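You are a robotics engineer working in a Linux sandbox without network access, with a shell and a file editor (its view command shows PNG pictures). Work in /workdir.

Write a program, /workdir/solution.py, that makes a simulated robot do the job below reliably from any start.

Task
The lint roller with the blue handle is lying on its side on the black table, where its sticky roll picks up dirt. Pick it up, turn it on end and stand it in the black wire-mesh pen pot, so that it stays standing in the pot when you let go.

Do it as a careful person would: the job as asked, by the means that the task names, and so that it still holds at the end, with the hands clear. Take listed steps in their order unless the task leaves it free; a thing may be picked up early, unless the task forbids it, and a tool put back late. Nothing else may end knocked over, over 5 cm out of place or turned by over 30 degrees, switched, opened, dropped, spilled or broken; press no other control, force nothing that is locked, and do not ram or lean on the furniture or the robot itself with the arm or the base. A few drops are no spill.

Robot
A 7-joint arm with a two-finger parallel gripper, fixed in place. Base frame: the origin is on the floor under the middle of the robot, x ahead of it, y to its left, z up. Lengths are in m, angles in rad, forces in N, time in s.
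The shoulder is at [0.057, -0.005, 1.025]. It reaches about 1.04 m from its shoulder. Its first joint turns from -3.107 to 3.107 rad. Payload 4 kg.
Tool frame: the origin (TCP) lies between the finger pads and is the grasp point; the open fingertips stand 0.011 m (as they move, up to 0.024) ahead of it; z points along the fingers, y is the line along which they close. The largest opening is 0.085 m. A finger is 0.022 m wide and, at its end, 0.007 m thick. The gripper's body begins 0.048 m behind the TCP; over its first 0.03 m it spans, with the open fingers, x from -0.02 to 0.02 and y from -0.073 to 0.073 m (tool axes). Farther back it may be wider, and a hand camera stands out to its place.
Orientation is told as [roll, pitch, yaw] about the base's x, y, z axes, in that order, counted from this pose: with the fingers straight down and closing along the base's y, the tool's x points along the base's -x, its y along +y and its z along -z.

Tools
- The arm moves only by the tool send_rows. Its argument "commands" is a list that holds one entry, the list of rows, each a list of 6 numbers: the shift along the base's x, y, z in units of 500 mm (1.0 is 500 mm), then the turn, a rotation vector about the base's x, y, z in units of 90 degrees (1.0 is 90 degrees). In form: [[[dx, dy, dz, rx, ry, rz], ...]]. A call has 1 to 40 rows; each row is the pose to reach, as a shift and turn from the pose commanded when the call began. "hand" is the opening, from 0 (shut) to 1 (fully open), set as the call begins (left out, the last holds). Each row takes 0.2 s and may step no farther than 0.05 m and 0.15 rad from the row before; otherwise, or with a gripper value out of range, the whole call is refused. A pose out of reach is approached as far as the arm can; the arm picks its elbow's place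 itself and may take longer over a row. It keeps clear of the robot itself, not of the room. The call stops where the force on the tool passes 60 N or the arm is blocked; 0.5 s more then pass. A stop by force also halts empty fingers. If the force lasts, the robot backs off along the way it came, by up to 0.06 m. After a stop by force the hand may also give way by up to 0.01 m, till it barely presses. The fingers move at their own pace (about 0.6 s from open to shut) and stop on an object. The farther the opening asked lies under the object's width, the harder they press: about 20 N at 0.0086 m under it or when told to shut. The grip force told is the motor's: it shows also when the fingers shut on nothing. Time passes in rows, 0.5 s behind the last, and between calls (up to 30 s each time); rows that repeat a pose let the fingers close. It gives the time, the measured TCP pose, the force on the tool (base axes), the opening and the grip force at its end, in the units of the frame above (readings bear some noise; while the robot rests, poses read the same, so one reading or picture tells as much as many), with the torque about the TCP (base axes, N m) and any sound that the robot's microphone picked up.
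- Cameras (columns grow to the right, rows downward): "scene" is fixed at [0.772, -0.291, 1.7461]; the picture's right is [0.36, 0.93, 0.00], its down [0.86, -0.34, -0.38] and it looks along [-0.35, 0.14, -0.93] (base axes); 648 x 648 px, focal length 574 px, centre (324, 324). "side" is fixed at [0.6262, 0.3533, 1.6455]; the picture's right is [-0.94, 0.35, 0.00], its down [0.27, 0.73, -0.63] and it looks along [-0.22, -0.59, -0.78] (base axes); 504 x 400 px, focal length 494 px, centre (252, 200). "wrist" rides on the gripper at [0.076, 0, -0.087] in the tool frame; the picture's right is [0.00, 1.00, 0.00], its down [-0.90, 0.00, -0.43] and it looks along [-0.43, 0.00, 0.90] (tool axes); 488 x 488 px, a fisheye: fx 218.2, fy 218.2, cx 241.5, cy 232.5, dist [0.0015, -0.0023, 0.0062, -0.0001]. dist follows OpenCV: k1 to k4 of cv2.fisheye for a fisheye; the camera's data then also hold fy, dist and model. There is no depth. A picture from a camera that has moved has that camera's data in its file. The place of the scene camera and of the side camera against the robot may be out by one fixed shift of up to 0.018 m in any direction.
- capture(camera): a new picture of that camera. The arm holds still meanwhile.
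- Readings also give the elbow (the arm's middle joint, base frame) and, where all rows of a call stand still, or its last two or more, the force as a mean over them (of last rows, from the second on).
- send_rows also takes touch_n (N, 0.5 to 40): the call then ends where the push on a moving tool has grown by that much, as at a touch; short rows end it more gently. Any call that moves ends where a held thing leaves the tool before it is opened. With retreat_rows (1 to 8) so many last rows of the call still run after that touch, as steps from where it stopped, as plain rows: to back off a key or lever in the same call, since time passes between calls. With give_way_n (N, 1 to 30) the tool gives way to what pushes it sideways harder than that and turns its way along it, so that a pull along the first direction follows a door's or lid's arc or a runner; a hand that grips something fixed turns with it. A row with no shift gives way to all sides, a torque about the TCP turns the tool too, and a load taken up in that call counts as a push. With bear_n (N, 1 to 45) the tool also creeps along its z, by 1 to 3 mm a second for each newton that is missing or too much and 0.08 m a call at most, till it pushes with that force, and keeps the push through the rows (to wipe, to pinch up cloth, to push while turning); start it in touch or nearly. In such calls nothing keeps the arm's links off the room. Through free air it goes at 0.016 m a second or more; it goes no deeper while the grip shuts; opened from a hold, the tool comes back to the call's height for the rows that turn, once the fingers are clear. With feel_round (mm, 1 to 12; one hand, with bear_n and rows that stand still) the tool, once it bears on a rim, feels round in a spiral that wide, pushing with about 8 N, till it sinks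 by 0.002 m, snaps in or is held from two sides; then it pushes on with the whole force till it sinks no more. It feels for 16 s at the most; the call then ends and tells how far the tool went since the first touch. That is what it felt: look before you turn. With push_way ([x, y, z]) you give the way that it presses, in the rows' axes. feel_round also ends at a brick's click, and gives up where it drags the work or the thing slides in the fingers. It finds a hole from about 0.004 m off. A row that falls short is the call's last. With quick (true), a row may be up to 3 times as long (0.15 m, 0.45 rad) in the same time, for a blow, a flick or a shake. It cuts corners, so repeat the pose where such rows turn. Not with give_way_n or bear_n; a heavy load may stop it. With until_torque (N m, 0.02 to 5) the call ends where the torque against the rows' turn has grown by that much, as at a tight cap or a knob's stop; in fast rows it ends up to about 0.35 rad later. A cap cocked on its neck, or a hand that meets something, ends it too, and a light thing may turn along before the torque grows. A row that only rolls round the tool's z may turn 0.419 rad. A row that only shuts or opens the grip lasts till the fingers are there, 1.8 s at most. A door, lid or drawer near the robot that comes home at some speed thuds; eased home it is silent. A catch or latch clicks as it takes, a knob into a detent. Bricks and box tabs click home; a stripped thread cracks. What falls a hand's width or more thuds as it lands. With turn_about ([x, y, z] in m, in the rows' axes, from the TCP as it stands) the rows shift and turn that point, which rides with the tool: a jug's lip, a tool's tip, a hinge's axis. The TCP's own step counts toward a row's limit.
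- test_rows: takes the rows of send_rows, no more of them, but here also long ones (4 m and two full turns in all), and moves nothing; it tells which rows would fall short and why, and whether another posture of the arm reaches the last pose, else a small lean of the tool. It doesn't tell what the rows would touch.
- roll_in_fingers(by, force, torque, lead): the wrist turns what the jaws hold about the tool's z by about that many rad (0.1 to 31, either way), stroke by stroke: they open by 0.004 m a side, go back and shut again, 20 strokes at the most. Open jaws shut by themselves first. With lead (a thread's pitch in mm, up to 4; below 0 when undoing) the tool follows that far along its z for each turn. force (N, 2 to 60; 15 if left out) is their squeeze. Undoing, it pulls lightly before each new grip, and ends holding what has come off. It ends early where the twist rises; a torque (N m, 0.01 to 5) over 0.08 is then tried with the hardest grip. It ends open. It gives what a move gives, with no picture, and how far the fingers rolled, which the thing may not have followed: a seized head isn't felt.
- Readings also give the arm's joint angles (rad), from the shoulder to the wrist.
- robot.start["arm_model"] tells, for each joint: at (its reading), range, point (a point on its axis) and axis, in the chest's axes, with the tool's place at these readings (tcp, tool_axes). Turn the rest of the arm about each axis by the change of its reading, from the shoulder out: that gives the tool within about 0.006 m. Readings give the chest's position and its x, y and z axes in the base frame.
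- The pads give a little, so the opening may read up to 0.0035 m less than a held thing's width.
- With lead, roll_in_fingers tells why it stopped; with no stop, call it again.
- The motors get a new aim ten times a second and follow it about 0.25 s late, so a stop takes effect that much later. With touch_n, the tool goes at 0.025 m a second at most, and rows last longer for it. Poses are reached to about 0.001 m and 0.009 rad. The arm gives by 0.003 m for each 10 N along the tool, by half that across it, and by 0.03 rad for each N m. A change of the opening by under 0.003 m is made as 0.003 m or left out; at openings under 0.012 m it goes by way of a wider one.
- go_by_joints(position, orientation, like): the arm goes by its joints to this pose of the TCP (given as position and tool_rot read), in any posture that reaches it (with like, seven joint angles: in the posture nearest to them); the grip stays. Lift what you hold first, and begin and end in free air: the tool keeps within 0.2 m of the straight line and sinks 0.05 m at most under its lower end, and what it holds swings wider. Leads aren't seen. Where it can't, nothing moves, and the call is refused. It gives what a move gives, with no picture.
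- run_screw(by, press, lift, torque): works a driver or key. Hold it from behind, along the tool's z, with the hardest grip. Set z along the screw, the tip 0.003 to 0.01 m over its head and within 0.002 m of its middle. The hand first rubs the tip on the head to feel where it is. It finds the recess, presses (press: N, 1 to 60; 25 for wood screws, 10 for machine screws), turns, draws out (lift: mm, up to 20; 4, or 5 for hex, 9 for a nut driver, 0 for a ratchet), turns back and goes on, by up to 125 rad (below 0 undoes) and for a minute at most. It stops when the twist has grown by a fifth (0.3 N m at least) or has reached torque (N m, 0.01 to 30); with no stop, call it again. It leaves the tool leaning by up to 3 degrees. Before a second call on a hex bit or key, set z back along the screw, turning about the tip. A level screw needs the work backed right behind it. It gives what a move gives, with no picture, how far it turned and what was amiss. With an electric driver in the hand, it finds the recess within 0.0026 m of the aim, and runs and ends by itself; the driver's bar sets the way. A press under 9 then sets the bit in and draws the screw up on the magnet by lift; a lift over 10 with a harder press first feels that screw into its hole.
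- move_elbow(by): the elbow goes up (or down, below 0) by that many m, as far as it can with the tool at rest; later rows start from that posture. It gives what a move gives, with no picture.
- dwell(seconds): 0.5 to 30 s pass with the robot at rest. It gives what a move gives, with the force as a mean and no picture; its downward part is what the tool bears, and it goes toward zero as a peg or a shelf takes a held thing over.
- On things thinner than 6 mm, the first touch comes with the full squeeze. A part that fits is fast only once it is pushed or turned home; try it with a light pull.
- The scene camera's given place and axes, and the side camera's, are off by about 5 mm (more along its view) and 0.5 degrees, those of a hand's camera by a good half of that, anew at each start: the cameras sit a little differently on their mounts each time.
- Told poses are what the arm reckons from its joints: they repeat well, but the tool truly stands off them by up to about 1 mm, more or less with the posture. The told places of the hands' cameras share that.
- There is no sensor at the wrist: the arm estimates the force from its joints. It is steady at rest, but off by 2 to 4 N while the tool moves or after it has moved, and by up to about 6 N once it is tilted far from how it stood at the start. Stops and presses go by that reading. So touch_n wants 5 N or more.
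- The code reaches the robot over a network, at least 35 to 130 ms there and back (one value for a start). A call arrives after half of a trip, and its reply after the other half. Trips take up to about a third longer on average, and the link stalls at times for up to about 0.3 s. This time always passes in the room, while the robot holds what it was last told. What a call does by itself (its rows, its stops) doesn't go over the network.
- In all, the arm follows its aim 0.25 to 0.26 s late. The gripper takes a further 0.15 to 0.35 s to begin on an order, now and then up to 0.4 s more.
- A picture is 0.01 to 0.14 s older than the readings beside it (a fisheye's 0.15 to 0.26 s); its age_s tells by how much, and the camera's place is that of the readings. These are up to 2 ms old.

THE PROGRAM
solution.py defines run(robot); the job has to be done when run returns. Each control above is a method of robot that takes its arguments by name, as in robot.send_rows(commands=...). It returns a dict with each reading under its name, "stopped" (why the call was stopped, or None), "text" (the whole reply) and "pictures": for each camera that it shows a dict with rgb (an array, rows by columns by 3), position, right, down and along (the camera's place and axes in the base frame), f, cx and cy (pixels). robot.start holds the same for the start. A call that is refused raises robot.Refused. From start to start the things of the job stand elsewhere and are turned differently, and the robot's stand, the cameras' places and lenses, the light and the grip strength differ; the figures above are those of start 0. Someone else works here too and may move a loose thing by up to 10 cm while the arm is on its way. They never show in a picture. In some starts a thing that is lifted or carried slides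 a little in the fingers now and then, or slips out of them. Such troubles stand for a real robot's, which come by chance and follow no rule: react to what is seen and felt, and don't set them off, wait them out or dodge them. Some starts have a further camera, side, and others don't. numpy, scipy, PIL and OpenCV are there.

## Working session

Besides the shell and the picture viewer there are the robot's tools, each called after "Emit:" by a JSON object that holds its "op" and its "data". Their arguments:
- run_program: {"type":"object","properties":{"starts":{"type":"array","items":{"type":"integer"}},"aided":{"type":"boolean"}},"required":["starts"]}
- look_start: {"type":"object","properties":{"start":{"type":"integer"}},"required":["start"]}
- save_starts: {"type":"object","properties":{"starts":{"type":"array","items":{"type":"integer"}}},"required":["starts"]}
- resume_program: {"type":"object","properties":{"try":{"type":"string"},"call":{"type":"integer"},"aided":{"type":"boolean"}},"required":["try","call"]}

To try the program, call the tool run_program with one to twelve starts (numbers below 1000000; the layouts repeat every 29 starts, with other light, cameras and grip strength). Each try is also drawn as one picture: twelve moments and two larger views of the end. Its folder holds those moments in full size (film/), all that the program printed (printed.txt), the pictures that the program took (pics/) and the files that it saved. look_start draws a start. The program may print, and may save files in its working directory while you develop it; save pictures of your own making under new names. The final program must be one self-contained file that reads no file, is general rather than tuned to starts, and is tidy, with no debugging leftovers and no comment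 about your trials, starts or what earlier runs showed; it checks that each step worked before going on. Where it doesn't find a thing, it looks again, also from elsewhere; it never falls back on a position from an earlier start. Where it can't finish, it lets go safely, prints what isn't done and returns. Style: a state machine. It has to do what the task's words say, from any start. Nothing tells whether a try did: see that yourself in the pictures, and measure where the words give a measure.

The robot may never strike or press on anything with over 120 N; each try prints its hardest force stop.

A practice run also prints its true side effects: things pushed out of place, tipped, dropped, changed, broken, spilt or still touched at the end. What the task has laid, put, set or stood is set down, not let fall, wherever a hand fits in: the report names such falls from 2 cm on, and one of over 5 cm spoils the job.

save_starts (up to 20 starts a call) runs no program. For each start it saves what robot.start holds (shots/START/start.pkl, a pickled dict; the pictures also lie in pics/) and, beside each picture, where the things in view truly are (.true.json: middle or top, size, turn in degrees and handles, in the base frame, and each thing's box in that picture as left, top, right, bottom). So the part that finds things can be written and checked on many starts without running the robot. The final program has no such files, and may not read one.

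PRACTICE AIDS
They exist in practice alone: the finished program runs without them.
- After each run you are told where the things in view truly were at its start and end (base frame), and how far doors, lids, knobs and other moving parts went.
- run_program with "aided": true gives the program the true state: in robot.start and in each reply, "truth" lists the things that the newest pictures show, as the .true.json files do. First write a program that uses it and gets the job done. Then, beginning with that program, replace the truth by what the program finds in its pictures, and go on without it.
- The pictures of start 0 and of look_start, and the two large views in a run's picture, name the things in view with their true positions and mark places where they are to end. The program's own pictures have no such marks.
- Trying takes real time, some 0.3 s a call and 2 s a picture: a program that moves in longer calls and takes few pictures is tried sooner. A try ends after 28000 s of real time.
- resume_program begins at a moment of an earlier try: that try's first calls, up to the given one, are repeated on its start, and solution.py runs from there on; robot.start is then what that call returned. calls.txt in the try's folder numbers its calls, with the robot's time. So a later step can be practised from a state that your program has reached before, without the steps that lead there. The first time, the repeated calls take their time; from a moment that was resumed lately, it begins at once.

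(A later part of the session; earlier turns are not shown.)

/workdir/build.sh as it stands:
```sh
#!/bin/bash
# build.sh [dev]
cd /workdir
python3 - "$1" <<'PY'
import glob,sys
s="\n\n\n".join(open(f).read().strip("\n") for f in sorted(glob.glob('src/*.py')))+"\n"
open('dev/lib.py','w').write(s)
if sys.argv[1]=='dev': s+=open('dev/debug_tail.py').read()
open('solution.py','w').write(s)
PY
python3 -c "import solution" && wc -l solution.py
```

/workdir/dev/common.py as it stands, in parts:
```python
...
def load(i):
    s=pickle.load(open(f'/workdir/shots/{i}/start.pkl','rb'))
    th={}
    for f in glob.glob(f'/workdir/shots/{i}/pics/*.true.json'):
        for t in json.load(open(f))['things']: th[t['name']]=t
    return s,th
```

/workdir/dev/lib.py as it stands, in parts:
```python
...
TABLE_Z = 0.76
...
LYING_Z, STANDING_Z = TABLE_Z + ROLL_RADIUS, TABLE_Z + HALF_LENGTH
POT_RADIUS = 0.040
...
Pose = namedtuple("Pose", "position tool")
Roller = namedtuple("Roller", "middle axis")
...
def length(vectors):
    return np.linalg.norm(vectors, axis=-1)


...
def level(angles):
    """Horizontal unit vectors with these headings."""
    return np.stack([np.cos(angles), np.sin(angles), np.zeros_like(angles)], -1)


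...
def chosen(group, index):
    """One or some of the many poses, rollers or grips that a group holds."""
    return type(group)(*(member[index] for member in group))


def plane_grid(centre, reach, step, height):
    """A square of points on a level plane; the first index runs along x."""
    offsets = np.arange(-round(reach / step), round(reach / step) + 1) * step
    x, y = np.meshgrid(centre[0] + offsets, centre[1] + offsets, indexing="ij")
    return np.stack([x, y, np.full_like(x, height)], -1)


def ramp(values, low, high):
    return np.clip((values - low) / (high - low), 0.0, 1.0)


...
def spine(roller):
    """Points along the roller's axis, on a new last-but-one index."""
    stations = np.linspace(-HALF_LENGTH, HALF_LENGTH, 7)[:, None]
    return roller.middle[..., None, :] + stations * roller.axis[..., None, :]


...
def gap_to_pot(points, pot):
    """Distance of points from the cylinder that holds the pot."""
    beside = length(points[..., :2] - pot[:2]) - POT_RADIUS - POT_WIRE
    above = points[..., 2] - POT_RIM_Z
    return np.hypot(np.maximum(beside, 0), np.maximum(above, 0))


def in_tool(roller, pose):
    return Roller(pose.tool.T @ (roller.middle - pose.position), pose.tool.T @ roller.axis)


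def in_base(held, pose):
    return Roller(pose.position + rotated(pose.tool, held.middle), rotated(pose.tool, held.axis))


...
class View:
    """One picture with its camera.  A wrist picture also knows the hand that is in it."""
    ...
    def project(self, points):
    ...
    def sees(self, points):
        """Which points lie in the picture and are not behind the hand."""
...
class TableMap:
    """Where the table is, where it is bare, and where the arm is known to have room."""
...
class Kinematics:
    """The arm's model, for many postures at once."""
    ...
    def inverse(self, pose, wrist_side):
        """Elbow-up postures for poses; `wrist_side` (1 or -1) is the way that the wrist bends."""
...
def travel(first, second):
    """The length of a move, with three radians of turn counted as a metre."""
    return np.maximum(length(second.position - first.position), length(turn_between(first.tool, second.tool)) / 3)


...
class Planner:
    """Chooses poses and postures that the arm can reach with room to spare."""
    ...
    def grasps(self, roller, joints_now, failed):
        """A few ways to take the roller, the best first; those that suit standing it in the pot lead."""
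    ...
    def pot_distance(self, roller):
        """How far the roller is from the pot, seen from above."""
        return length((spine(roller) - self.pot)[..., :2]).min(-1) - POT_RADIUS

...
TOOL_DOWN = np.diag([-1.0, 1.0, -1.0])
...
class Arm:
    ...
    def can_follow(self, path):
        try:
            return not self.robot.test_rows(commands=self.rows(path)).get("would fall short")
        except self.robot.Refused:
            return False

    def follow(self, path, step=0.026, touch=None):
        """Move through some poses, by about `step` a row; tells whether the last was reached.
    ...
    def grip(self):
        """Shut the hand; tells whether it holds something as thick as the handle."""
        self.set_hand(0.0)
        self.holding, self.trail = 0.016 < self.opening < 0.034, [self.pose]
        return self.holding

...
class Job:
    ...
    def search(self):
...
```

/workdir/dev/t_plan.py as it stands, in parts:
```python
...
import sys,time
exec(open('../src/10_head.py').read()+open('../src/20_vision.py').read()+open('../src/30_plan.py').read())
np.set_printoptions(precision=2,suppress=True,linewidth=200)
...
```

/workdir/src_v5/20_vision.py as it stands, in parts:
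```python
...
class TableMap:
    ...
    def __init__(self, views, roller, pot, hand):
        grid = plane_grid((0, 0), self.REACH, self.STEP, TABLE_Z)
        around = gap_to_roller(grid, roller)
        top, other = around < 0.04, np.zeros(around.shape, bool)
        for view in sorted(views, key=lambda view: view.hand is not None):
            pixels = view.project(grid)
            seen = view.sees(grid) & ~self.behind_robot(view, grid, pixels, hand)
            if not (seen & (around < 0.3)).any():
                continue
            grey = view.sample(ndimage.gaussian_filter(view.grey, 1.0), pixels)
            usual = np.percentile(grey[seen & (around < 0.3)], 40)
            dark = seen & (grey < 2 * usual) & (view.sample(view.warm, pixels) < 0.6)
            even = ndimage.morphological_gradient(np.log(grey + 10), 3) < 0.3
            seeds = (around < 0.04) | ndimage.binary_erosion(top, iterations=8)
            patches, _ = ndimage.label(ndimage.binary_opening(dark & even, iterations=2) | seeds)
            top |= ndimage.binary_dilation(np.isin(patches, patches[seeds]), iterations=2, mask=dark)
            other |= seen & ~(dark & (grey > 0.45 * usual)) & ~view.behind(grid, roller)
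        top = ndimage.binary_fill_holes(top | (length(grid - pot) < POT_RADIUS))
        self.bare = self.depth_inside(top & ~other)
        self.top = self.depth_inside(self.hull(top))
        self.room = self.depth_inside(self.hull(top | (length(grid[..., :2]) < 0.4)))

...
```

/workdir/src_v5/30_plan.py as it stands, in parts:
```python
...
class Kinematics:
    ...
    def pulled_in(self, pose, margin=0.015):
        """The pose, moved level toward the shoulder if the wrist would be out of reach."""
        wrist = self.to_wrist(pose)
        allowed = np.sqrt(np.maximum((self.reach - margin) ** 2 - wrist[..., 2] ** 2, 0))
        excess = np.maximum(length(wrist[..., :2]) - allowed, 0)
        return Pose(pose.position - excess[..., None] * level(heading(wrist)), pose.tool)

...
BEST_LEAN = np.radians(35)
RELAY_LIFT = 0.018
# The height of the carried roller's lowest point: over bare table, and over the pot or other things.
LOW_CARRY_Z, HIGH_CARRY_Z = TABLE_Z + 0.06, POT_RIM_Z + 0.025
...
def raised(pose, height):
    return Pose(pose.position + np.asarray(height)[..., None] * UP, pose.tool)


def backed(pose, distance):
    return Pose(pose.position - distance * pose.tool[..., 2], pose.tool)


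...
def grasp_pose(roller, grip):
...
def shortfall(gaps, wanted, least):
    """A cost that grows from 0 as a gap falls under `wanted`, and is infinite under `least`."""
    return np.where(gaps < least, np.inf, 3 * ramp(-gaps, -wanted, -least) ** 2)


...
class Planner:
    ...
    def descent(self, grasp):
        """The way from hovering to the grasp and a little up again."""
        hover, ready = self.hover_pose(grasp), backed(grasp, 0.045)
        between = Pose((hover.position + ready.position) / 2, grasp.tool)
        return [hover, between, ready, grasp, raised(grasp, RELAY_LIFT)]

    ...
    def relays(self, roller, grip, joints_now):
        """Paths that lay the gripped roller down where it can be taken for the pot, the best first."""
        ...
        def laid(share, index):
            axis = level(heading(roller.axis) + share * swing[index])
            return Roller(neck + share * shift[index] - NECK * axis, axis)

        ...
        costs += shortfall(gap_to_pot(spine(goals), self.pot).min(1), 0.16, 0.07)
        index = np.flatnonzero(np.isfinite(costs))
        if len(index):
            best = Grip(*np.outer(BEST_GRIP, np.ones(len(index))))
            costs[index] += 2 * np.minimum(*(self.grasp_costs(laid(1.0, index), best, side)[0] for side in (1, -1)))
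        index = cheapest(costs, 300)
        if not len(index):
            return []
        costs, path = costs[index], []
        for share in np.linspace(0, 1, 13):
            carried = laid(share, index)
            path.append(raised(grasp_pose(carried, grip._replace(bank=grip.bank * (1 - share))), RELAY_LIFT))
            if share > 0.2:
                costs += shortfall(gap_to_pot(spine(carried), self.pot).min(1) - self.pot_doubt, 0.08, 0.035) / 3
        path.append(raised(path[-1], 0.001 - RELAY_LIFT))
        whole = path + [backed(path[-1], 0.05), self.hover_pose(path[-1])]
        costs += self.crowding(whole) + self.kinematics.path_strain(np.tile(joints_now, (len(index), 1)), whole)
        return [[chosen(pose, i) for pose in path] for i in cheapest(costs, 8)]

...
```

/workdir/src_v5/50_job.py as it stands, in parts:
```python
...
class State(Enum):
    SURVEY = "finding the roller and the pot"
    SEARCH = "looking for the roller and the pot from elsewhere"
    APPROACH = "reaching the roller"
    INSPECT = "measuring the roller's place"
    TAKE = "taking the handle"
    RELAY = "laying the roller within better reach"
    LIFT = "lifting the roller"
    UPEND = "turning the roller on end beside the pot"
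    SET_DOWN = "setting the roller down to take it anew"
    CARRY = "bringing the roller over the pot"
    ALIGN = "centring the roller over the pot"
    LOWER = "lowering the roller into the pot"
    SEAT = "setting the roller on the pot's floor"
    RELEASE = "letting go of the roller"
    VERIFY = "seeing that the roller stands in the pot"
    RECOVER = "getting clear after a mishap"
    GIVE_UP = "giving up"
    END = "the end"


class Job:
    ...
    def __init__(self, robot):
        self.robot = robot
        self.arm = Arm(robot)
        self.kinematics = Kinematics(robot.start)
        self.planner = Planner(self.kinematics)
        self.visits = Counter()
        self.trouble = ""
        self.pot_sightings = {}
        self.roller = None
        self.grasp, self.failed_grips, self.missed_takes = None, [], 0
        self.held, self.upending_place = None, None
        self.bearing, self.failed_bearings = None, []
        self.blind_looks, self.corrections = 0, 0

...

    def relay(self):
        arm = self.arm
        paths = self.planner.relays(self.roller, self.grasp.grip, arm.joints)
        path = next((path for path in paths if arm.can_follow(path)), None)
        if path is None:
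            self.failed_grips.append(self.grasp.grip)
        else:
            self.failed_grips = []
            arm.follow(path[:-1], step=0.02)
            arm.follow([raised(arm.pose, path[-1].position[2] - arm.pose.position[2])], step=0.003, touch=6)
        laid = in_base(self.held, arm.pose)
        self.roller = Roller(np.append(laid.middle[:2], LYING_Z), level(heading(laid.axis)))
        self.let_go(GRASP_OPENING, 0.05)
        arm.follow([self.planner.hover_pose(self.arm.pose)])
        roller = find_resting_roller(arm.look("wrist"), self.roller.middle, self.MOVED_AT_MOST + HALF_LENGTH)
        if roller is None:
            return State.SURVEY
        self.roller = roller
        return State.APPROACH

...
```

```bash
cd /workdir && python3 - <<'E'
import glob,re
rows=[]
for f in sorted(glob.glob('runs/*/trace.txt')):
    if int(f.split('/')[1][:3])<9: continue
    state=None;base=None
    L=open(f).read().split('\n')
    for i,l in enumerate(L):
        if l and not l.startswith(' '): state=l.split()[0]
        m=re.search(r'find_held_roller station (\S+) lean (\S+) side (\S+) off (\S+)',l)
        if m:
            v=[float(x) for x in m.groups()]
            if state=='TAKE': base=v
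            elif state=='LIFT' and base and (abs(v[1]-base[1])>3 or abs(v[0]-base[0])>4):
                print(f.split('/')[1],state,'dst %.0f dlean %.0f doff %.0f'%(v[0]-base[0],v[1]-base[1],v[3]-base[3]))
    # relays
    txt='\n'.join(L)
    for blk in re.findall(r'RELAY \n((?:   .*\n)+)',txt):
        w=re.findall(r'#\d+ send_rows \d+ (\{.*?\}) t \S+ p \[(.*?)\] F \[(.*?)\] w (\S+)',blk)
        ws=[(x[3],x[2].split(',')[2].strip(),x[1].split()[2]) for x in w if 'hand' not in x[0]][:4]
        rows.append((f.split('/')[1],ws))
print(len(rows))
for r in rows: 
    print(r[0],' '.join('%s/%s/%s'%x for x in r[1]))
E
```

```text
009_start205 LIFT dst -4 dlean 28 doff -2
009_start207 LIFT dst -5 dlean 23 doff -1
011_start9 LIFT dst -8 dlean -0 doff -0
012_start207 LIFT dst -2 dlean 12 doff 0
013_start0 LIFT dst -4 dlean 22 doff 2
020_start253 LIFT dst -2 dlean 9 doff 1
020_start255 LIFT dst -3 dlean 12 doff -3
020_start264 LIFT dst -4 dlean 22 doff -1
020_start269 LIFT dst -2 dlean 13 doff 0
47
009_start143 0.0219/0.9/0.807 0.0219/5.1/0.793 0.0417/-0.1/0.839 0.0417/0.7/1.026
009_start201 0.0227/0.1/0.808 0.0227/0.3/0.79 0.0425/-0.3/0.838 0.0425/-0.4/1.025
009_start202 0.0/11.2/0.818
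009_start205 0.0228/-0.8/0.807 0.0228/1.2/0.792 0.0416/-1.6/0.839 0.0416/-0.9/1.026
009_start208 0.0224/-2.7/0.807 0.0224/-0.1/0.802 0.0419/-1.7/0.85 0.0419/-2.2/1.037
009_start210 0.0223/-2.5/0.806 0.0223/1.8/0.796 0.042/-1.1/0.847 0.042/-2.6/1.036
009_start211 0.0229/0.4/0.806 0.0229/2.4/0.795 0.0425/-1.8/0.845 0.0425/0.4/1.035
010_start214 0.0232/-1.4/0.808 0.0232/1.5/0.792 0.042/-1.1/0.839 0.042/-2.3/1.026
010_start215 0.0216/-2.1/0.807 0.0216/2.5/0.79 0.0425/-1.2/0.839 0.0425/-1.6/1.029
010_start219 0.0225/-0.4/0.808 0.0225/1.0/0.79 0.0416/0.6/0.84 0.0416/1.4/1.026
010_start222 0.0216/0.1/0.806 0.0216/0.3/0.806 0.0416/-0.7/0.856 0.0416/-0.7/1.046
011_start21 0.0224/-2.2/0.807 0.0224/-2.1/0.79 0.042/-1.1/0.839 0.042/0.8/1.028
012_start202 0.022/-2.2/0.807 0.022/-0.3/0.791 0.0416/0.2/0.839 0.0416/-1.2/1.026
012_start205 0.0207/-1.8/0.808 0.0207/0.6/0.808 0.0421/-2.2/0.856 0.0421/-1.6/1.043
012_start219 0.0221/4.2/0.809 0.0221/-2.1/0.808 0.0416/0.1/0.857 0.0416/0.9/1.043
012_start222 0.0216/-1.0/0.807 0.0216/-0.6/0.789 0.0425/-0.6/0.839 0.0425/0.8/1.029
012_start223 0.0216/-0.3/0.808 0.0216/4.5/0.794 0.0416/0.6/0.84 0.0416/1.5/1.026
012_start224 0.0218/-1.4/0.806 0.0218/0.5/0.806 0.0416/-1.5/0.856 0.0416/-0.3/1.045
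012_start227 0.0224/-4.2/0.806 0.0224/-2.3/0.789 0.0423/-2.8/0.84 0.0423/0.5/1.03
013_start11 0.0229/0.4/0.807 0.0229/4.7/0.793 0.0423/-0.5/0.84 0.0423/-0.2/1.026
013_start12 0.0229/-4.1/0.807 0.0229/-1.8/0.79 0.0425/-1.5/0.839 0.0425/-1.6/1.029
013_start2 0.0228/-1.6/0.808 0.0228/-1.5/0.79 0.0419/0.7/0.839 0.0419/0.6/1.025
013_start5 0.0224/-0.6/0.808 0.0224/0.7/0.8 0.0423/-1.4/0.848 0.0423/-0.8/1.035
013_start7 0.022/-1.2/0.806 0.022/1.2/0.795 0.0418/-0.2/0.845 0.0418/0.9/1.035
013_start8 0.0224/-2.2/0.806 0.0224/-0.8/0.795 0.0421/0.1/0.844 0.0421/0.4/1.035
014_start230 0.022/-1.6/0.807 0.022/3.5/0.792 0.0424/-0.7/0.839 0.0424/-1.3/1.026
014_start231 0.02/-0.1/0.809 0.02/-0.4/0.805 0.042/-2.3/0.853 0.042/-1.0/1.04
014_start234 0.0212/-1.0/0.808 0.0212/-1.2/0.789 0.0425/-1.5/0.839 0.0425/-0.7/1.024
014_start237 0.0212/5.7/0.81 0.0212/1.5/0.81 0.042/1.2/0.857 0.042/0.7/1.042
014_start239 0.0221/0.1/0.808 0.0221/1.1/0.795 0.042/1.0/0.846 0.042/1.3/1.036
016_start240 0.0/1.0/0.814
016_start243 0.0229/-1.5/0.807 0.0229/3.7/0.794 0.0425/-0.5/0.839 0.0425/-0.2/1.025
016_start244 0.0228/-1.5/0.807 0.0228/-1.9/0.789 0.042/-1.1/0.839 0.042/-0.2/1.029
016_start248 0.0224/-1.1/0.806 0.0224/-0.1/0.806 0.0422/-2.5/0.856 0.0422/-0.4/1.045
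016_start251 0.0218/0.3/0.806 0.0218/-0.2/0.789 0.0414/-0.8/0.839 0.0414/0.3/1.029
020_start219 0.0/12.4/0.817
020_start252 0.0/2.2/0.81
020_start253 0.0224/-1.0/0.807 0.0224/-1.1/0.79 0.042/0.1/0.839 0.042/0.1/1.025
020_start255 0.0221/-2.8/0.807 0.0221/-0.7/0.797 0.0419/-2.4/0.847 0.0419/-2.4/1.037
020_start263 0.0216/-2.7/0.808 0.0216/-1.8/0.79 0.0421/-2.2/0.838 0.0421/-1.9/1.025
020_start263 0.0223/-1.6/0.807 0.0223/-1.3/0.806 0.0425/-0.8/0.856 0.0421/-2.0/1.046
020_start264 0.0224/-1.2/0.806 0.0224/0.0/0.8 0.042/-1.3/0.851 0.042/-1.2/1.041
020_start266 0.0213/6.3/0.814 0.0213/13.0/0.814 0.0213/5.1/0.811 0.042/2.2/0.856
020_start268 0.022/0.5/0.806 0.022/1.1/0.795 0.0418/-2.5/0.845 0.0418/-1.9/1.035
020_start269 0.0/-1.0/0.812
020_start269 0.0225/-0.5/0.806 0.0225/2.0/0.794 0.042/-2.9/0.845 0.042/-2.3/1.035
020_start269 0.0219/-0.8/0.807 0.0219/0.4/0.794 0.0417/-1.8/0.844 0.0417/-1.6/1.033
```

```bash
cd /workdir && for r in 010_start222 012_start222 012_start224 016_start248 012_start219 014_start237; do echo == $r; grep -B3 -A5 '^RELAY' runs/$r/trace.txt | cut -c1-150 | grep -v "^--" | sed 's/ q \[.*\]//' ; done
```

```text
== 010_start222
   #13 send_rows 11 {'touch_n': 8} t 24.4 p [ 0.734 -0.274  0.788] F [-1.1, 0.1, 0.7] w 0.0416 0.0  
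   #14 send_rows 5 {'hand': 0.0} t 26.4 p [ 0.734 -0.274  0.788] F [-1.1, -0.1, 0.7] w 0.0216 33.4  
      find_held_roller station -27.8 lean -4.5 side 0.1 off -1.7
RELAY 
   #17 send_rows 16 {} t 31.0 p [ 0.614 -0.315  0.806] F [0.0, 0.3, 0.1] w 0.0216 33.8  
   #18 send_rows 8 {'touch_n': 6} t 32.4 p [ 0.615 -0.315  0.806] F [-0.9, 1.3, 0.3] w 0.0216 34.2 stopp
   #19 send_rows 5 {'hand': 0.49411764705882355} t 34.6 p [ 0.614 -0.315  0.806] F [-0.2, 0.9, 0.2] w 0.0416 0.1 q [-0.61  1.03 -0.13  0.97  0.03  1.1
   #20 send_rows 7 {} t 36.6 p [ 0.613 -0.319  0.856] F [0.5, 0.7, -0.7] w 0.0416 0.0  
   #21 send_rows 10 {} t 39.2 p [ 0.604 -0.322  1.046] F [-0.9, 0.2, -0.7] w 0.0416 0.1  
== 012_start222
   #13 send_rows 11 {'touch_n': 8} t 24.2 p [ 0.734 -0.274  0.789] F [-0.7, -0.1, 0.6] w 0.0416 0.0  
   #14 send_rows 5 {'hand': 0.0} t 26.4 p [ 0.734 -0.274  0.788] F [-1.2, -0.3, 0.5] w 0.0216 33.4  
      find_held_roller station -28.4 lean -4.9 side 0.1 off -1.5
RELAY 
   #17 send_rows 17 {} t 31.1 p [ 0.613 -0.315  0.807] F [-0.5, 0.0, -1.0] w 0.0216 34.0  
   #18 send_rows 8 {'touch_n': 6} t 33.3 p [ 0.614 -0.315  0.789] F [0.0, 0.9, -0.6] w 0.0216 34.2  
   #19 send_rows 5 {'hand': 0.49411764705882355} t 35.2 p [ 0.614 -0.314  0.789] F [0.1, 0.7, 0.3] w 0.0425 0.1 q [-0.61  1.05 -0.13  0.99  0.03  1.13
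   #20 send_rows 7 {} t 37.2 p [ 0.613 -0.318  0.839] F [-0.1, -0.2, -0.6] w 0.0425 0.1  
   #21 send_rows 10 {} t 39.8 p [ 0.611 -0.327  1.029] F [0.0, 0.4, 0.8] w 0.0425 0.1  
== 012_start224
   #17 send_rows 11 {'touch_n': 8} t 31.4 p [ 0.754 -0.174  0.788] F [-1.0, -0.6, -1.2] w 0.0419 0.1  
   #18 send_rows 5 {'hand': 0.0} t 33.4 p [ 0.754 -0.174  0.789] F [-0.3, -1.5, 1.2] w 0.0224 20.8  
      find_held_roller station -26.5 lean -175.5 side 0.2 off 2.3
RELAY 
   #21 send_rows 21 {} t 38.8 p [0.674 0.065 0.806] F [0.3, 1.6, -1.4] w 0.0218 21.1  
   #22 send_rows 8 {'touch_n': 6} t 40.2 p [0.675 0.065 0.806] F [0.0, -0.7, 0.5] w 0.0218 21.0 stopped 
   #23 send_rows 5 {'hand': 0.49411764705882355} t 42.1 p [0.674 0.066 0.806] F [0.8, -1.2, 0.1] w 0.0419 0.0 q [ 0.27  0.98  0.28  1.1  -0.16  1.1  -
   #24 send_rows 7 {} t 44.1 p [0.676 0.07  0.856] F [1.9, 1.6, -1.5] w 0.0416 0.1  
   #25 send_rows 10 {} t 46.7 p [0.676 0.078 1.045] F [-0.2, 0.5, -0.3] w 0.0416 0.1  
== 016_start248
   #16 send_rows 12 {'touch_n': 8} t 30.1 p [0.802 0.04  0.788] F [0.7, -0.8, 0.2] w 0.0422 0.1  
   #17 send_rows 5 {'hand': 0.0} t 32.2 p [0.802 0.04  0.788] F [0.1, -0.6, 0.1] w 0.0224 36.4  
      find_held_roller station -27.4 lean -175.9 side -0.1 off 1.7
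RELAY 
   #20 send_rows 25 {} t 38.5 p [ 0.642 -0.16   0.806] F [1.6, 1.4, -1.1] w 0.0224 37.0  
   #21 send_rows 8 {'touch_n': 6} t 39.9 p [ 0.642 -0.16   0.806] F [1.1, 0.4, -0.1] w 0.0224 36.9 stopp
   #22 send_rows 5 {'hand': 0.49411764705882355} t 41.9 p [ 0.642 -0.16   0.806] F [1.1, 0.0, -0.4] w 0.0422 0.0 q [-0.49  0.96 -0.36  1.18  0.24  1.0
   #23 send_rows 7 {} t 43.9 p [ 0.641 -0.165  0.856] F [1.0, 1.0, -2.5] w 0.0422 0.0  
   #24 send_rows 10 {} t 46.4 p [ 0.638 -0.173  1.045] F [-0.9, 0.5, -0.4] w 0.0422 0.2  
== 012_start219
   #13 send_rows 11 {'touch_n': 8} t 29.4 p [0.801 0.039 0.79 ] F [0.3, 1.3, 1.1] w 0.0424 0.0  
   #14 send_rows 5 {'hand': 0.0} t 31.4 p [0.801 0.039 0.79 ] F [0.1, 1.5, 1.0] w 0.0225 41.5  
      find_held_roller station -26.2 lean -166.4 side -0.1 off 3.6
RELAY 
   #17 send_rows 30 {} t 38.8 p [ 0.682 -0.08   0.809] F [-0.2, 3.7, 4.2] w 0.0221 42.1  
   #18 send_rows 9 {'touch_n': 6} t 40.3 p [ 0.682 -0.081  0.808] F [-0.6, 0.6, -2.1] w 0.0221 41.8 stop
   #19 send_rows 5 {'hand': 0.49411764705882355} t 42.3 p [ 0.682 -0.082  0.808] F [-0.2, 0.8, 0.2] w 0.0416 0.0 q [-0.47  1.09 -0.54  1.    0.23  1.1
   #20 send_rows 7 {} t 44.3 p [ 0.682 -0.095  0.857] F [-0.9, 1.7, 0.1] w 0.0416 0.0  
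   #21 send_rows 10 {} t 47.1 p [ 0.677 -0.121  1.043] F [-0.4, 1.5, 0.9] w 0.0416 0.1  
== 014_start237
   #13 send_rows 11 {'touch_n': 8} t 25.3 p [0.908 0.144 0.797] F [0.4, 0.8, 2.3] w 0.042 0.1  
   #14 send_rows 5 {'hand': 0.0} t 27.3 p [0.908 0.144 0.796] F [0.3, 0.5, 2.3] w 0.022 30.8  
      find_held_roller station -26.9 lean -19.8 side -0.1 off -8.9
RELAY 
   #17 send_rows 30 {} t 34.7 p [0.591 0.182 0.81 ] F [3.6, 0.8, 5.7] w 0.0212 31.0  
   #18 send_rows 9 {'touch_n': 6} t 36.0 p [0.591 0.182 0.81 ] F [2.0, 2.7, 1.5] w 0.0212 31.0 stopped i
   #19 send_rows 5 {'hand': 0.49411764705882355} t 38.0 p [0.591 0.182 0.811] F [2.0, 3.0, 0.7] w 0.042 0.1 q [-0.09  1.04 -0.58  1.15  0.19  1.21 -1.
   #20 send_rows 7 {} t 39.9 p [0.602 0.17  0.857] F [1.0, 1.1, 1.2] w 0.042 0.0  
   #21 send_rows 10 {} t 42.5 p [0.625 0.145 1.042] F [0.9, 0.7, 0.7] w 0.042 0.0  
```

```bash
cd /workdir && cat > solution.py <<'E'
import numpy as np
def run(robot):
    def show(tag,r):
        c=robot.capture(camera='wrist')
        t={x['name']:x for x in c.get('truth') or []}
        print(tag,r['position'],r['ft_force'],r['grip_width'],r.get('stopped'),[(k,t[k]['centre']) for k in ('lint roller','sticky roll') if k in t])
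    show('start',robot.start)
    for k in range(3):
        r=robot.send_rows(commands=[[[0,0,-0.006/0.5*(i+1)/3,0,0,0] for i in range(3)]],touch_n=6)
        show(k,r)
E
```

```text
(no output)
```

Emit:
{"op": "resume_program", "data": {"try": "010_start222", "call": 17, "aided": true}}

```text
start 222: the program ran to its end; ended at 36 s after 7 calls; force stops 0; side effects: lint roller is still touched; picture: runs/021_start222/film.png
truly, at the start (base frame, m): lint roller middle [0.712, -0.289, 0.786], turned -149.0 degrees; pen pot middle [0.551, -0.047, 0.809], turned 25.0 degrees
truly, at the end (base frame, m): lint roller middle [0.609, -0.341, 0.786], turned -103.0 degrees; pen pot middle [0.551, -0.047, 0.809], turned 25.0 degrees; sticky roll middle [0.596, -0.394, 0.786], turned to -0.8 degrees (shut 0.0, open 360.0); wave transfer middle [0.765, 0.095, 0.76], its own corners [[0.72, 0.149, 0.76], [0.711, 0.049, 0.76], [0.81, 0.041, 0.76], [0.819, 0.14, 0.76]], 100% lying open
truly, parts that move: sticky roll turns from 0 (shut) to 360 (open) degrees: 0 at the start, -1.2 to 1 on the way, -0.8 at the end
start [0.6136, -0.3152, 0.8064] [0.0, 0.3, 0.1] 0.0216 None [('lint roller', [0.608, -0.341, 0.786]), ('sticky roll', [0.595, -0.394, 0.786])]
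0 [0.6146, -0.3153, 0.8065] [-0.3, 0.9, 0.8] 0.0216 stopped in row 3: the force on the tool changed by as much as was asked; the commanded pose now lies on the row's line, as far along as the tool got [('lint roller', [0.609, -0.342, 0.786]), ('sticky roll', [0.596, -0.394, 0.786])]
1 [0.6142, -0.3152, 0.8065] [0.3, 0.9, 1.1] 0.0216 stopped in row 3: the force on the tool changed by as much as was asked; the commanded pose now lies on the row's line, as far along as the tool got [('lint roller', [0.608, -0.341, 0.786]), ('sticky roll', [0.596, -0.394, 0.786])]
2 [0.6144, -0.3152, 0.8065] [0.1, 0.4, 0.3] 0.0216 stopped in row 3: the force on the tool changed by as much as was asked; the commanded pose now lies on the row's line, as far along as the tool got [('lint roller', [0.609, -0.341, 0.786]), ('sticky roll', [0.596, -0.394, 0.786])]
```

```bash
cd /workdir && python3 - <<'E'
p='src/30_plan.py';s=open(p).read()
s=s.replace('''RELAY_LIFT = 0.018
''','''# How far a roller is lifted to be laid elsewhere: over bare table, and where the way passes other things.
LOW_LIFT, HIGH_LIFT = 0.018, 0.07
''')
s=s.replace("grasp, raised(grasp, RELAY_LIFT)]","grasp, raised(grasp, LOW_LIFT)]")
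old=s[s.index("        costs, path = costs[index], []\n"):s.index("        whole = path + [backed(path[-1], 0.05)")]
new='''        costs, path, lift = costs[index], [], LOW_LIFT
        for share in np.linspace(0, 1, 13):
            carried = laid(share, index)
            path.append(grasp_pose(carried, grip._replace(bank=grip.bank * (1 - share))))
            bare = self.table.bare(spine(carried)).min(1)
            lift = np.where(bare < 0.03, HIGH_LIFT, lift)
            costs += 0.4 * ramp(-bare, -0.05, 0.0)
            if share > 0.2:
                costs += shortfall(gap_to_pot(spine(carried), self.pot).min(1) - self.pot_doubt, 0.08, 0.035) / 3
        path = [self.kinematics.pulled_in(raised(pose, lift), 0.008) for pose in path] + [raised(path[-1], 0.001)]
'''
s=s.replace(old,new)
open(p,'w').write(s)

p='src/50_job.py';s=open(p).read()
s=s.replace('''    RELAY = "laying the roller within better reach"
''','''    RELAY = "bringing the roller within better reach"
    LAY_DOWN = "laying the roller down again"
''')
old=s[s.index("    def relay(self):"):s.index("        laid = in_base(self.held, arm.pose)\n")]
new='''    def relay(self):
        arm = self.arm
        paths = self.planner.relays(self.roller, self.grasp.grip, arm.joints)
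        path = next((path for path in paths if arm.can_follow(path)), None)
        if path is None:
            self.failed_grips.append(self.grasp.grip)
            self.laying_height = arm.trail[0].position[2]
        else:
            self.failed_grips, self.laying_height = [], path[-1].position[2]
            arm.follow(path[:-1], step=0.02)
        return State.LAY_DOWN

    def lay_down(self):
        arm = self.arm
        arm.follow([raised(arm.pose, self.laying_height - arm.pose.position[2])], step=0.003, touch=6)
        if arm.pose.position[2] > self.laying_height + 0.02 and self.visits[State.LAY_DOWN] % 3:
            return State.LAY_DOWN
'''
s=s.replace(old,new)
s=s.replace("        self.held, self.upending_place = None, None\n","        self.held, self.laying_height, self.upending_place = None, None, None\n")
open(p,'w').write(s)
E
./build.sh dev; cat dev/common.py; cat dev/t_carry.py
```

```text
1505 solution.py
import pickle,json,glob,os,numpy as np,cv2
from scipy.spatial.transform import Rotation as Rot
def load(i):
    s=pickle.load(open(f'/workdir/shots/{i}/start.pkl','rb'))
    th={}
    for f in glob.glob(f'/workdir/shots/{i}/pics/*.true.json'):
        for t in json.load(open(f))['things']: th[t['name']]=t
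    return s,th
from common import *
import sys,time
exec(open('lib.py').read())
ims=[]
for i in map(int,sys.argv[1:]):
    s,th=load(i)
    hand=Pose(np.array(s['position']),Rot.from_euler('xyz',s['tool_rot']).as_matrix()@TOOL_DOWN)
    views=[View(cam,p,hand if cam=='wrist' else None,s['grip_width']) for cam,p in s['pictures'].items() if cam!='side']
    tr=th['lint roller'];r=Roller(np.array(tr['centre']),level(np.radians(tr['yaw'])));P=np.array(th['pen pot']['centre']);P[2]=TABLE_Z
    K=Kinematics(s);pl=Planner(K);pl.table=TableMap(views,r,P,hand);pl.pot=P;pl.pot_doubt=0.005
    g=plane_grid((r.middle+P)/2,0.38,0.002,TABLE_Z)[::-1,::-1]
    im=np.zeros(g.shape,'u1')
    for v in views[::-1]:
        m=v.sees(g);uv=v.project(g).astype('f4');im[m]=cv2.remap(v.picture['rgb'],uv[...,0],uv[...,1],1)[m]
    im=im[:,:,::-1].copy()
    cv2.drawContours(im,cv2.findContours((pl.table.bare(g)>0).astype('u1'),cv2.RETR_LIST,1)[0],-1,(0,160,0),1)
    px=lambda p:(int((g[0,0,1]-p[1])/0.002),int((g[0,0,0]-p[0])/0.002))
    q=np.array(s['joint angles'])
    for rnd in range(2):
        G=next(pl.grasps(r,q,[]));gp=grasp_pose(r,G.grip);side=np.sign(G.joints[5]);held=in_tool(r,gp)
        if G.for_pot:
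            up=pl.lifted(held,gp);q=K.inverse(chosen(up,None),side)[0]
            if abs(q[5])<0.5: q=G.joints
            t0=time.time();opts=pl.upendings(held,up,q);b,path=opts[0];hs=[];dt=time.time()-t0
            for p in [up]+path:
                ro=in_base(held,p);h=spine(ro)[:,2].min()-ROLL_RADIUS*length(ro.axis[:2])-TABLE_Z;hs.append(int(1000*h))
                cv2.line(im,px(spine(ro)[0]),px(spine(ro)[-1]),(0,255,255) if h<0.09 else (0,0,255),1);cv2.circle(im,px(spine(ro)[-1]),2,(255,255,255),-1)
            e=in_base(held,path[-1]).middle;print(i,len(opts),'%.1fs'%dt,'standoff %.2f top %.2f bare %.2f'%(length((e-P)[:2]),pl.table.top(e[None])[0],pl.table.bare(e[None])[0]),'minpot %.3f'%min(pl.pot_distance(in_base(held,p)) for p in path),'travel %.2f'%sum(travel(a,b) for a,b in zip([up]+path,path)));break
        q=K.inverse(chosen(gp,None),side)[0]
        r2=in_base(held,pl.relays(r,G.grip,q)[0][-1]);r=Roller(np.append(r2.middle[:2],LYING_Z),level(heading(r2.axis)))
    cv2.circle(im,px(P),20,(255,255,0),1);cv2.putText(im,str(i),(5,20),0,0.7,(0,255,255),2);ims.append(im)
while len(ims)%4: ims.append(0*ims[0])
ims=[cv2.resize(x,(240,240),interpolation=cv2.INTER_AREA) for x in ims]
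while len(ims)%6: ims.append(0*ims[0])
cv2.imwrite('../v/c.png',np.vstack([np.hstack(ims[k:k+6]) for k in range(0,len(ims),6)]))
```

```bash
cd /workdir && wc -l src/*.py && cat > dev/t_relay.py <<'E'
from common import *
import sys,time
exec(open('lib.py').read())
ims=[]
for i in map(int,sys.argv[1:]):
    s,th=load(i)
    hand=Pose(np.array(s['position']),Rot.from_euler('xyz',s['tool_rot']).as_matrix()@TOOL_DOWN)
    views=[View(cam,p,hand if cam=='wrist' else None,s['grip_width']) for cam,p in s['pictures'].items() if cam!='side']
    tr=th['lint roller'];r=Roller(np.array(tr['centre']),level(np.radians(tr['yaw'])));P=np.array(th['pen pot']['centre']);P[2]=TABLE_Z
    K=Kinematics(s);pl=Planner(K);pl.table=TableMap(views,r,P,hand);pl.pot=P;pl.pot_doubt=0.005
    q=np.array(s['joint angles'])
    G=next(pl.grasps(r,q,[]));gp=grasp_pose(r,G.grip);side=np.sign(G.joints[5]);held=in_tool(r,gp)
    if G.for_pot: continue
    g=plane_grid((r.middle+P)/2,0.38,0.002,TABLE_Z)[::-1,::-1]
    im=np.zeros(g.shape,'u1')
    for v in views[::-1]:
        m=v.sees(g);uv=v.project(g).astype('f4');im[m]=cv2.remap(v.picture['rgb'],uv[...,0],uv[...,1],1)[m]
    im=im[:,:,::-1].copy()
    cv2.drawContours(im,cv2.findContours((pl.table.bare(g)>0).astype('u1'),cv2.RETR_LIST,1)[0],-1,(0,160,0),1)
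    px=lambda p:(int((g[0,0,1]-p[1])/0.002),int((g[0,0,0]-p[0])/0.002))
    q=K.inverse(chosen(gp,None),side)[0]
    t0=time.time();opts=pl.relays(r,G.grip,q);path=opts[0];dt=time.time()-t0
    hs=[]
    for p in path:
        ro=in_base(held,p);h=ro.middle[2]-LYING_Z;hs.append(int(1000*h))
        cv2.line(im,px(spine(ro)[0]),px(spine(ro)[-1]),(0,255,255) if h<0.04 else (0,0,255),1);cv2.circle(im,px(spine(ro)[-1]),2,(255,255,255),-1)
    print(i,len(opts),'%.1fs'%dt,hs,'bare',[int(1000*pl.table.bare(spine(in_base(held,p))).min()) for p in path[::2]],'minpot %.3f'%min(pl.pot_distance(in_base(held,p)) for p in path),'travel %.2f'%sum(travel(a,b) for a,b in zip(path,path[1:])))
    cv2.circle(im,px(P),20,(255,255,0),1);cv2.putText(im,str(i),(5,20),0,0.7,(0,255,255),2);ims.append(im)
ims=[cv2.resize(x,(300,300),interpolation=cv2.INTER_AREA) for x in ims]
while len(ims)%5: ims.append(0*ims[0])
cv2.imwrite('../v/c.png',np.vstack([np.hstack(ims[k:k+5]) for k in range(0,len(ims),5)]))
E
cd dev && OMP_NUM_THREADS=1 timeout 500 python3 t_relay.py $(seq 0 28)
```

```text
  146 src/10_head.py
  393 src/20_vision.py
  387 src/30_plan.py
  116 src/40_arm.py
  395 src/50_job.py
 1437 total
2 8 0.2s [69, 69, 69, 69, 69, 69, 68, 68, 68, 68, 68, 68, 68, 0] bare [28, 56, 85, 111, 133, 147, 152] minpot 0.162 travel 0.42
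5 8 0.2s [69, 69, 68, 67, 66, 66, 65, 64, 64, 63, 63, 62, 62, -6] bare [14, 0, -51, -21, 30, 62, 76] minpot 0.124 travel 0.61
7 8 0.2s [69, 69, 68, 67, 66, 66, 65, 64, 64, 63, 63, 63, 63, -5] bare [15, -1, 12, 38, 59, 73, 86] minpot 0.152 travel 0.27
8 8 0.2s [69, 69, 68, 67, 66, 66, 65, 64, 64, 63, 63, 63, 63, -5] bare [26, 25, 32, 57, 97, 118, 117] minpot 0.124 travel 0.52
11 8 0.2s [17, 17, 17, 16, 16, 16, 16, 15, 15, 15, 15, 14, 14, -2] bare [77, 66, 55, 48, 60, 85, 115] minpot 0.183 travel 0.29
12 8 0.2s [69, 69, 69, 69, 69, 69, 69, 69, 69, 69, 69, 69, 69, 0] bare [25, 46, 55, 41, 31, 58, 70] minpot 0.087 travel 0.51
16 8 0.2s [17, 17, 17, 17, 17, 17, 16, 16, 16, 16, 16, 16, 16, 0] bare [56, 81, 86, 84, 100, 110, 84] minpot 0.119 travel 0.54
19 8 0.2s [69, 69, 69, 69, 69, 69, 69, 69, 69, 69, 69, 69, 69, 0] bare [21, 31, 38, 56, 67, 74, 94] minpot 0.251 travel 0.33
20 8 0.2s [69, 69, 68, 68, 67, 67, 66, 66, 66, 65, 65, 64, 64, -4] bare [20, 28, 50, 58, 73, 96, 127] minpot 0.087 travel 0.41
21 8 0.2s [69, 69, 69, 69, 69, 69, 69, 69, 69, 69, 69, 69, 69, 0] bare [22, 43, 63, 57, 66, 74, 73] minpot 0.122 travel 0.42
22 8 0.2s [69, 69, 68, 67, 66, 66, 65, 64, 64, 63, 63, 63, 63, -5] bare [16, 1, 16, 40, 65, 90, 115] minpot 0.139 travel 0.32
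24 8 0.2s [69, 69, 69, 69, 69, 69, 68, 68, 68, 68, 68, 68, 68, 0] bare [25, 35, 45, 57, 65, 72, 76] minpot 0.035 travel 0.51
27 8 0.2s [69, 69, 69, 69, 69, 69, 68, 68, 68, 68, 68, 68, 68, 0] bare [28, 18, 33, 47, 57, 55, 62] minpot 0.049 travel 0.34
28 8 0.2s [69, 69, 69, 69, 69, 69, 69, 69, 69, 69, 69, 69, 69, 0] bare [20, 44, 51, 57, 66, 80, 101] minpot 0.125 travel 0.51
```

View /workdir/v/c.png

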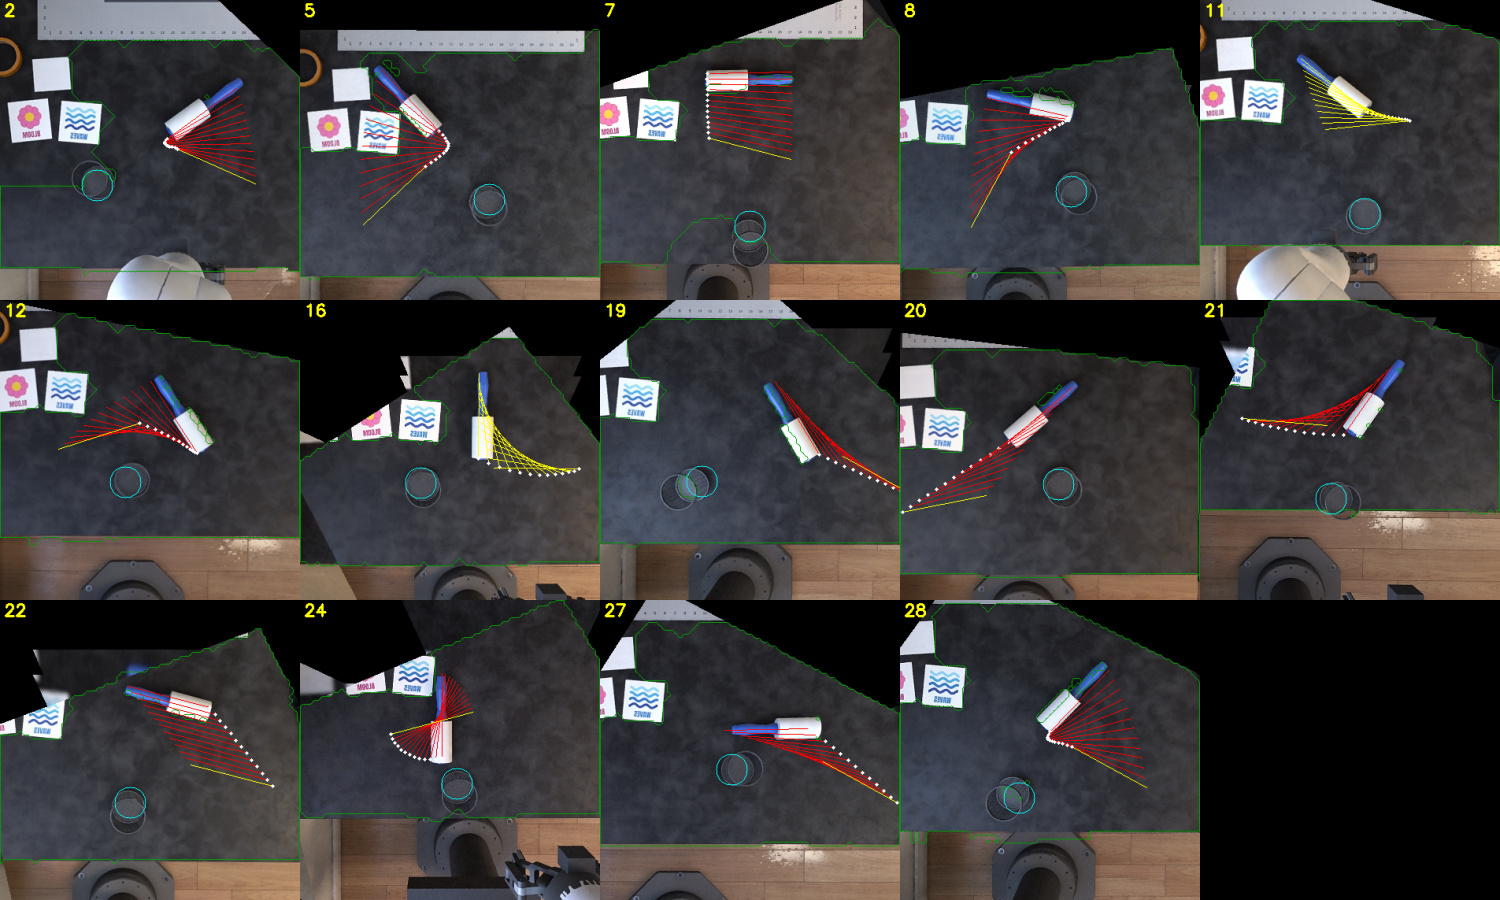

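```bash
cd /workdir && python3 - <<'E'
p='src/20_vision.py';s=open(p).read()
s=s.replace('''        top = ndimage.binary_fill_holes(top | (length(grid - pot) < POT_RADIUS))
''','''        other &= (around > 0.06) | ndimage.binary_opening(other, np.ones((4, 4)))  # Not the roller's own fringe.
        top = ndimage.binary_fill_holes(top | (length(grid - pot) < POT_RADIUS))
''')
open(p,'w').write(s)
E
./build.sh dev; cd dev && OMP_NUM_THREADS=1 timeout 500 python3 t_relay.py $(seq 0 28); cd ..; cat > solution.py <<'E'
import numpy as np
def run(robot):
    def show(tag,r):
        c=robot.capture(camera='scene')
        t={x['name']:x for x in c.get('truth') or []}
        print(tag,r['position'],r['ft_force'],r['grip_width'],r.get('stopped'),[(k,t[k]['centre']) for k in ('lint roller','sticky roll','wave transfer') if k in t])
    def go(d,n,**kw):
        r=robot.send_rows(commands=[[[d[0]/0.5*(i+1)/n,d[1]/0.5*(i+1)/n,d[2]/0.5*(i+1)/n,0,0,0] for i in range(n)]],**kw)
        show(d,r);return r
    show('start',robot.start)
    go((-0.01,0,0.05),6)
    go((-0.03,0.10,0.0),8)
    go((0,0,-0.056),18,touch_n=8)
    robot.dwell(seconds=2)
    go((0,0,0.06),8)
    go((0.03,-0.1,0.0),8)
E
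```

```text
1506 solution.py
2 8 0.3s [17, 17, 17, 17, 17, 17, 16, 16, 16, 16, 16, 16, 16, 0] bare [110, 142, 150, 151, 156, 164, 176] minpot 0.162 travel 0.37
5 8 0.2s [69, 69, 68, 67, 66, 66, 65, 64, 64, 63, 63, 62, 62, -6] bare [37, 10, -51, -21, 30, 62, 76] minpot 0.124 travel 0.61
7 8 0.3s [17, 17, 16, 15, 14, 14, 13, 12, 12, 11, 11, 11, 11, -5] bare [62, 83, 68, 58, 60, 73, 86] minpot 0.152 travel 0.21
8 8 0.2s [69, 69, 68, 67, 66, 66, 65, 64, 64, 63, 63, 63, 63, -5] bare [45, 25, 32, 57, 98, 118, 117] minpot 0.124 travel 0.52
11 8 0.2s [17, 17, 17, 16, 16, 16, 16, 15, 15, 15, 15, 14, 14, -2] bare [77, 66, 55, 48, 60, 85, 115] minpot 0.183 travel 0.29
12 8 0.2s [17, 17, 17, 17, 17, 17, 17, 17, 17, 17, 17, 17, 17, 0] bare [130, 139, 137, 139, 146, 158, 173] minpot 0.118 travel 0.37
16 8 0.2s [17, 17, 17, 17, 17, 17, 16, 16, 16, 16, 16, 16, 16, 0] bare [56, 81, 86, 84, 100, 110, 84] minpot 0.119 travel 0.54
19 8 0.2s [17, 17, 17, 17, 17, 17, 17, 17, 17, 17, 17, 17, 17, 0] bare [145, 164, 185, 178, 169, 161, 155] minpot 0.154 travel 0.28
20 8 0.2s [17, 17, 16, 16, 15, 15, 14, 14, 14, 13, 13, 12, 12, -4] bare [90, 75, 50, 58, 73, 96, 127] minpot 0.087 travel 0.35
21 8 0.3s [17, 17, 17, 17, 17, 17, 17, 17, 17, 17, 17, 17, 17, 0] bare [131, 149, 168, 193, 196, 188, 186] minpot 0.124 travel 0.45
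22 8 0.2s [17, 17, 16, 15, 14, 14, 13, 12, 12, 11, 11, 11, 11, -5] bare [36, 75, 109, 146, 136, 127, 131] minpot 0.139 travel 0.27
24 8 0.2s [69, 69, 69, 69, 69, 69, 68, 68, 68, 68, 68, 68, 68, 0] bare [25, 35, 45, 57, 65, 72, 76] minpot 0.035 travel 0.51
27 8 0.2s [17, 17, 17, 17, 17, 17, 16, 16, 16, 16, 16, 16, 16, 0] bare [142, 152, 163, 155, 152, 141, 104] minpot 0.049 travel 0.28
28 8 0.2s [17, 17, 17, 17, 17, 17, 17, 17, 17, 17, 17, 17, 17, 0] bare [95, 123, 130, 131, 135, 142, 150] minpot 0.134 travel 0.45
```

Emit:
{"op": "resume_program", "data": {"try": "020_start266", "call": 17, "aided": true}}

```text
start 266: the program ran to its end; ended at 46 s after 12 calls; force stops 0; side effects: none; picture: runs/022_start266/film.png
truly, at the start (base frame, m): lint roller middle [0.894, 0.125, 0.786], turned -137.0 degrees; pen pot middle [0.641, -0.075, 0.809], turned -109.0 degrees; wave transfer middle [0.815, 0.195, 0.76], its own corners [[0.77, 0.249, 0.76], [0.761, 0.149, 0.76], [0.86, 0.141, 0.76], [0.869, 0.24, 0.76]], 100% lying open; sticky roll middle [0.855, 0.088, 0.786], turned to 0.0 degrees (shut 0.0, open 360.0)
truly, at the end (base frame, m): lint roller middle [0.909, 0.116, 0.786], turned -138.0 degrees; pen pot middle [0.641, -0.075, 0.809], turned -109.0 degrees; sticky roll middle [0.869, 0.08, 0.786], turned to 1.2 degrees (shut 0.0, open 360.0); wave transfer middle [0.815, 0.195, 0.76], its own corners [[0.77, 0.249, 0.76], [0.761, 0.149, 0.76], [0.86, 0.141, 0.76], [0.869, 0.24, 0.76]], 100% lying open; blank fabric patch middle [0.935, 0.265, 0.761], its own corners [[0.892, 0.307, 0.761], [0.898, 0.217, 0.761], [0.978, 0.223, 0.761], [0.972, 0.312, 0.761]], 100% lying open; flower transfer middle [0.82, 0.32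, 0.76], its own corners [[0.765, 0.364, 0.76], [0.776, 0.265, 0.76], [0.875, 0.275, 0.76], [0.865, 0.375, 0.76]], 100% lying open; heat tape roll middle [0.975, 0.385, 0.767], turned -90.0 degrees; blank photo plate middle [0.85, 0.47, 0.761], turned -87.0 degrees; craft mat middle [1.253, -0.012, 0.761], turned -90.0 degrees; blank square coaster middle [1.06, 0.5, 0.764], turned -77.0 degrees; blank square coaster middle [1.06, 0.5, 0.761], turned -86.0 degrees
truly, parts that move: sticky roll turns from 0 (shut) to 360 (open) degrees: 0 at the start, 0 to 1.2 on the way, 1.2 at the end
start [0.9132, 0.1456, 0.7953] [-1.4, 0.7, 0.9] 0.0221 None [('lint roller', [0.895, 0.124, 0.786]), ('sticky roll', [0.855, 0.088, 0.786]), ('wave transfer', [0.815, 0.195, 0.76])]
(-0.01, 0, 0.05) [0.9038, 0.1458, 0.8389] [-0.2, 3.4, 1.1] 0.0 stopped in row 6: the held thing left the tool; the commanded pose is now the measured one [('lint roller', [0.908, 0.116, 0.786]), ('sticky roll', [0.868, 0.08, 0.786]), ('wave transfer', [0.815, 0.195, 0.76])]
(-0.03, 0.1, 0.0) [0.8736, 0.2458, 0.8384] [-0.7, 1.7, 2.0] 0.0 None [('lint roller', [0.909, 0.116, 0.786]), ('sticky roll', [0.869, 0.08, 0.786]), ('wave transfer', [0.815, 0.195, 0.76])]
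(0, 0, -0.056) [0.8738, 0.2458, 0.7862] [0.0, 3.0, 4.8] 0.0 None [('lint roller', [0.909, 0.116, 0.786]), ('sticky roll', [0.869, 0.08, 0.786]), ('wave transfer', [0.815, 0.195, 0.76])]
(0, 0, 0.06) [0.8736, 0.2456, 0.8427] [0.4, 2.9, 2.6] 0.0 None [('lint roller', [0.909, 0.116, 0.786]), ('sticky roll', [0.869, 0.08, 0.786]), ('wave transfer', [0.815, 0.195, 0.76])]
(0.03, -0.1, 0.0) [0.9036, 0.1456, 0.8422] [1.2, 2.8, 2.1] 0.0 None [('lint roller', [0.909, 0.116, 0.786]), ('sticky roll', [0.869, 0.08, 0.786]), ('wave transfer', [0.815, 0.195, 0.76])]
```

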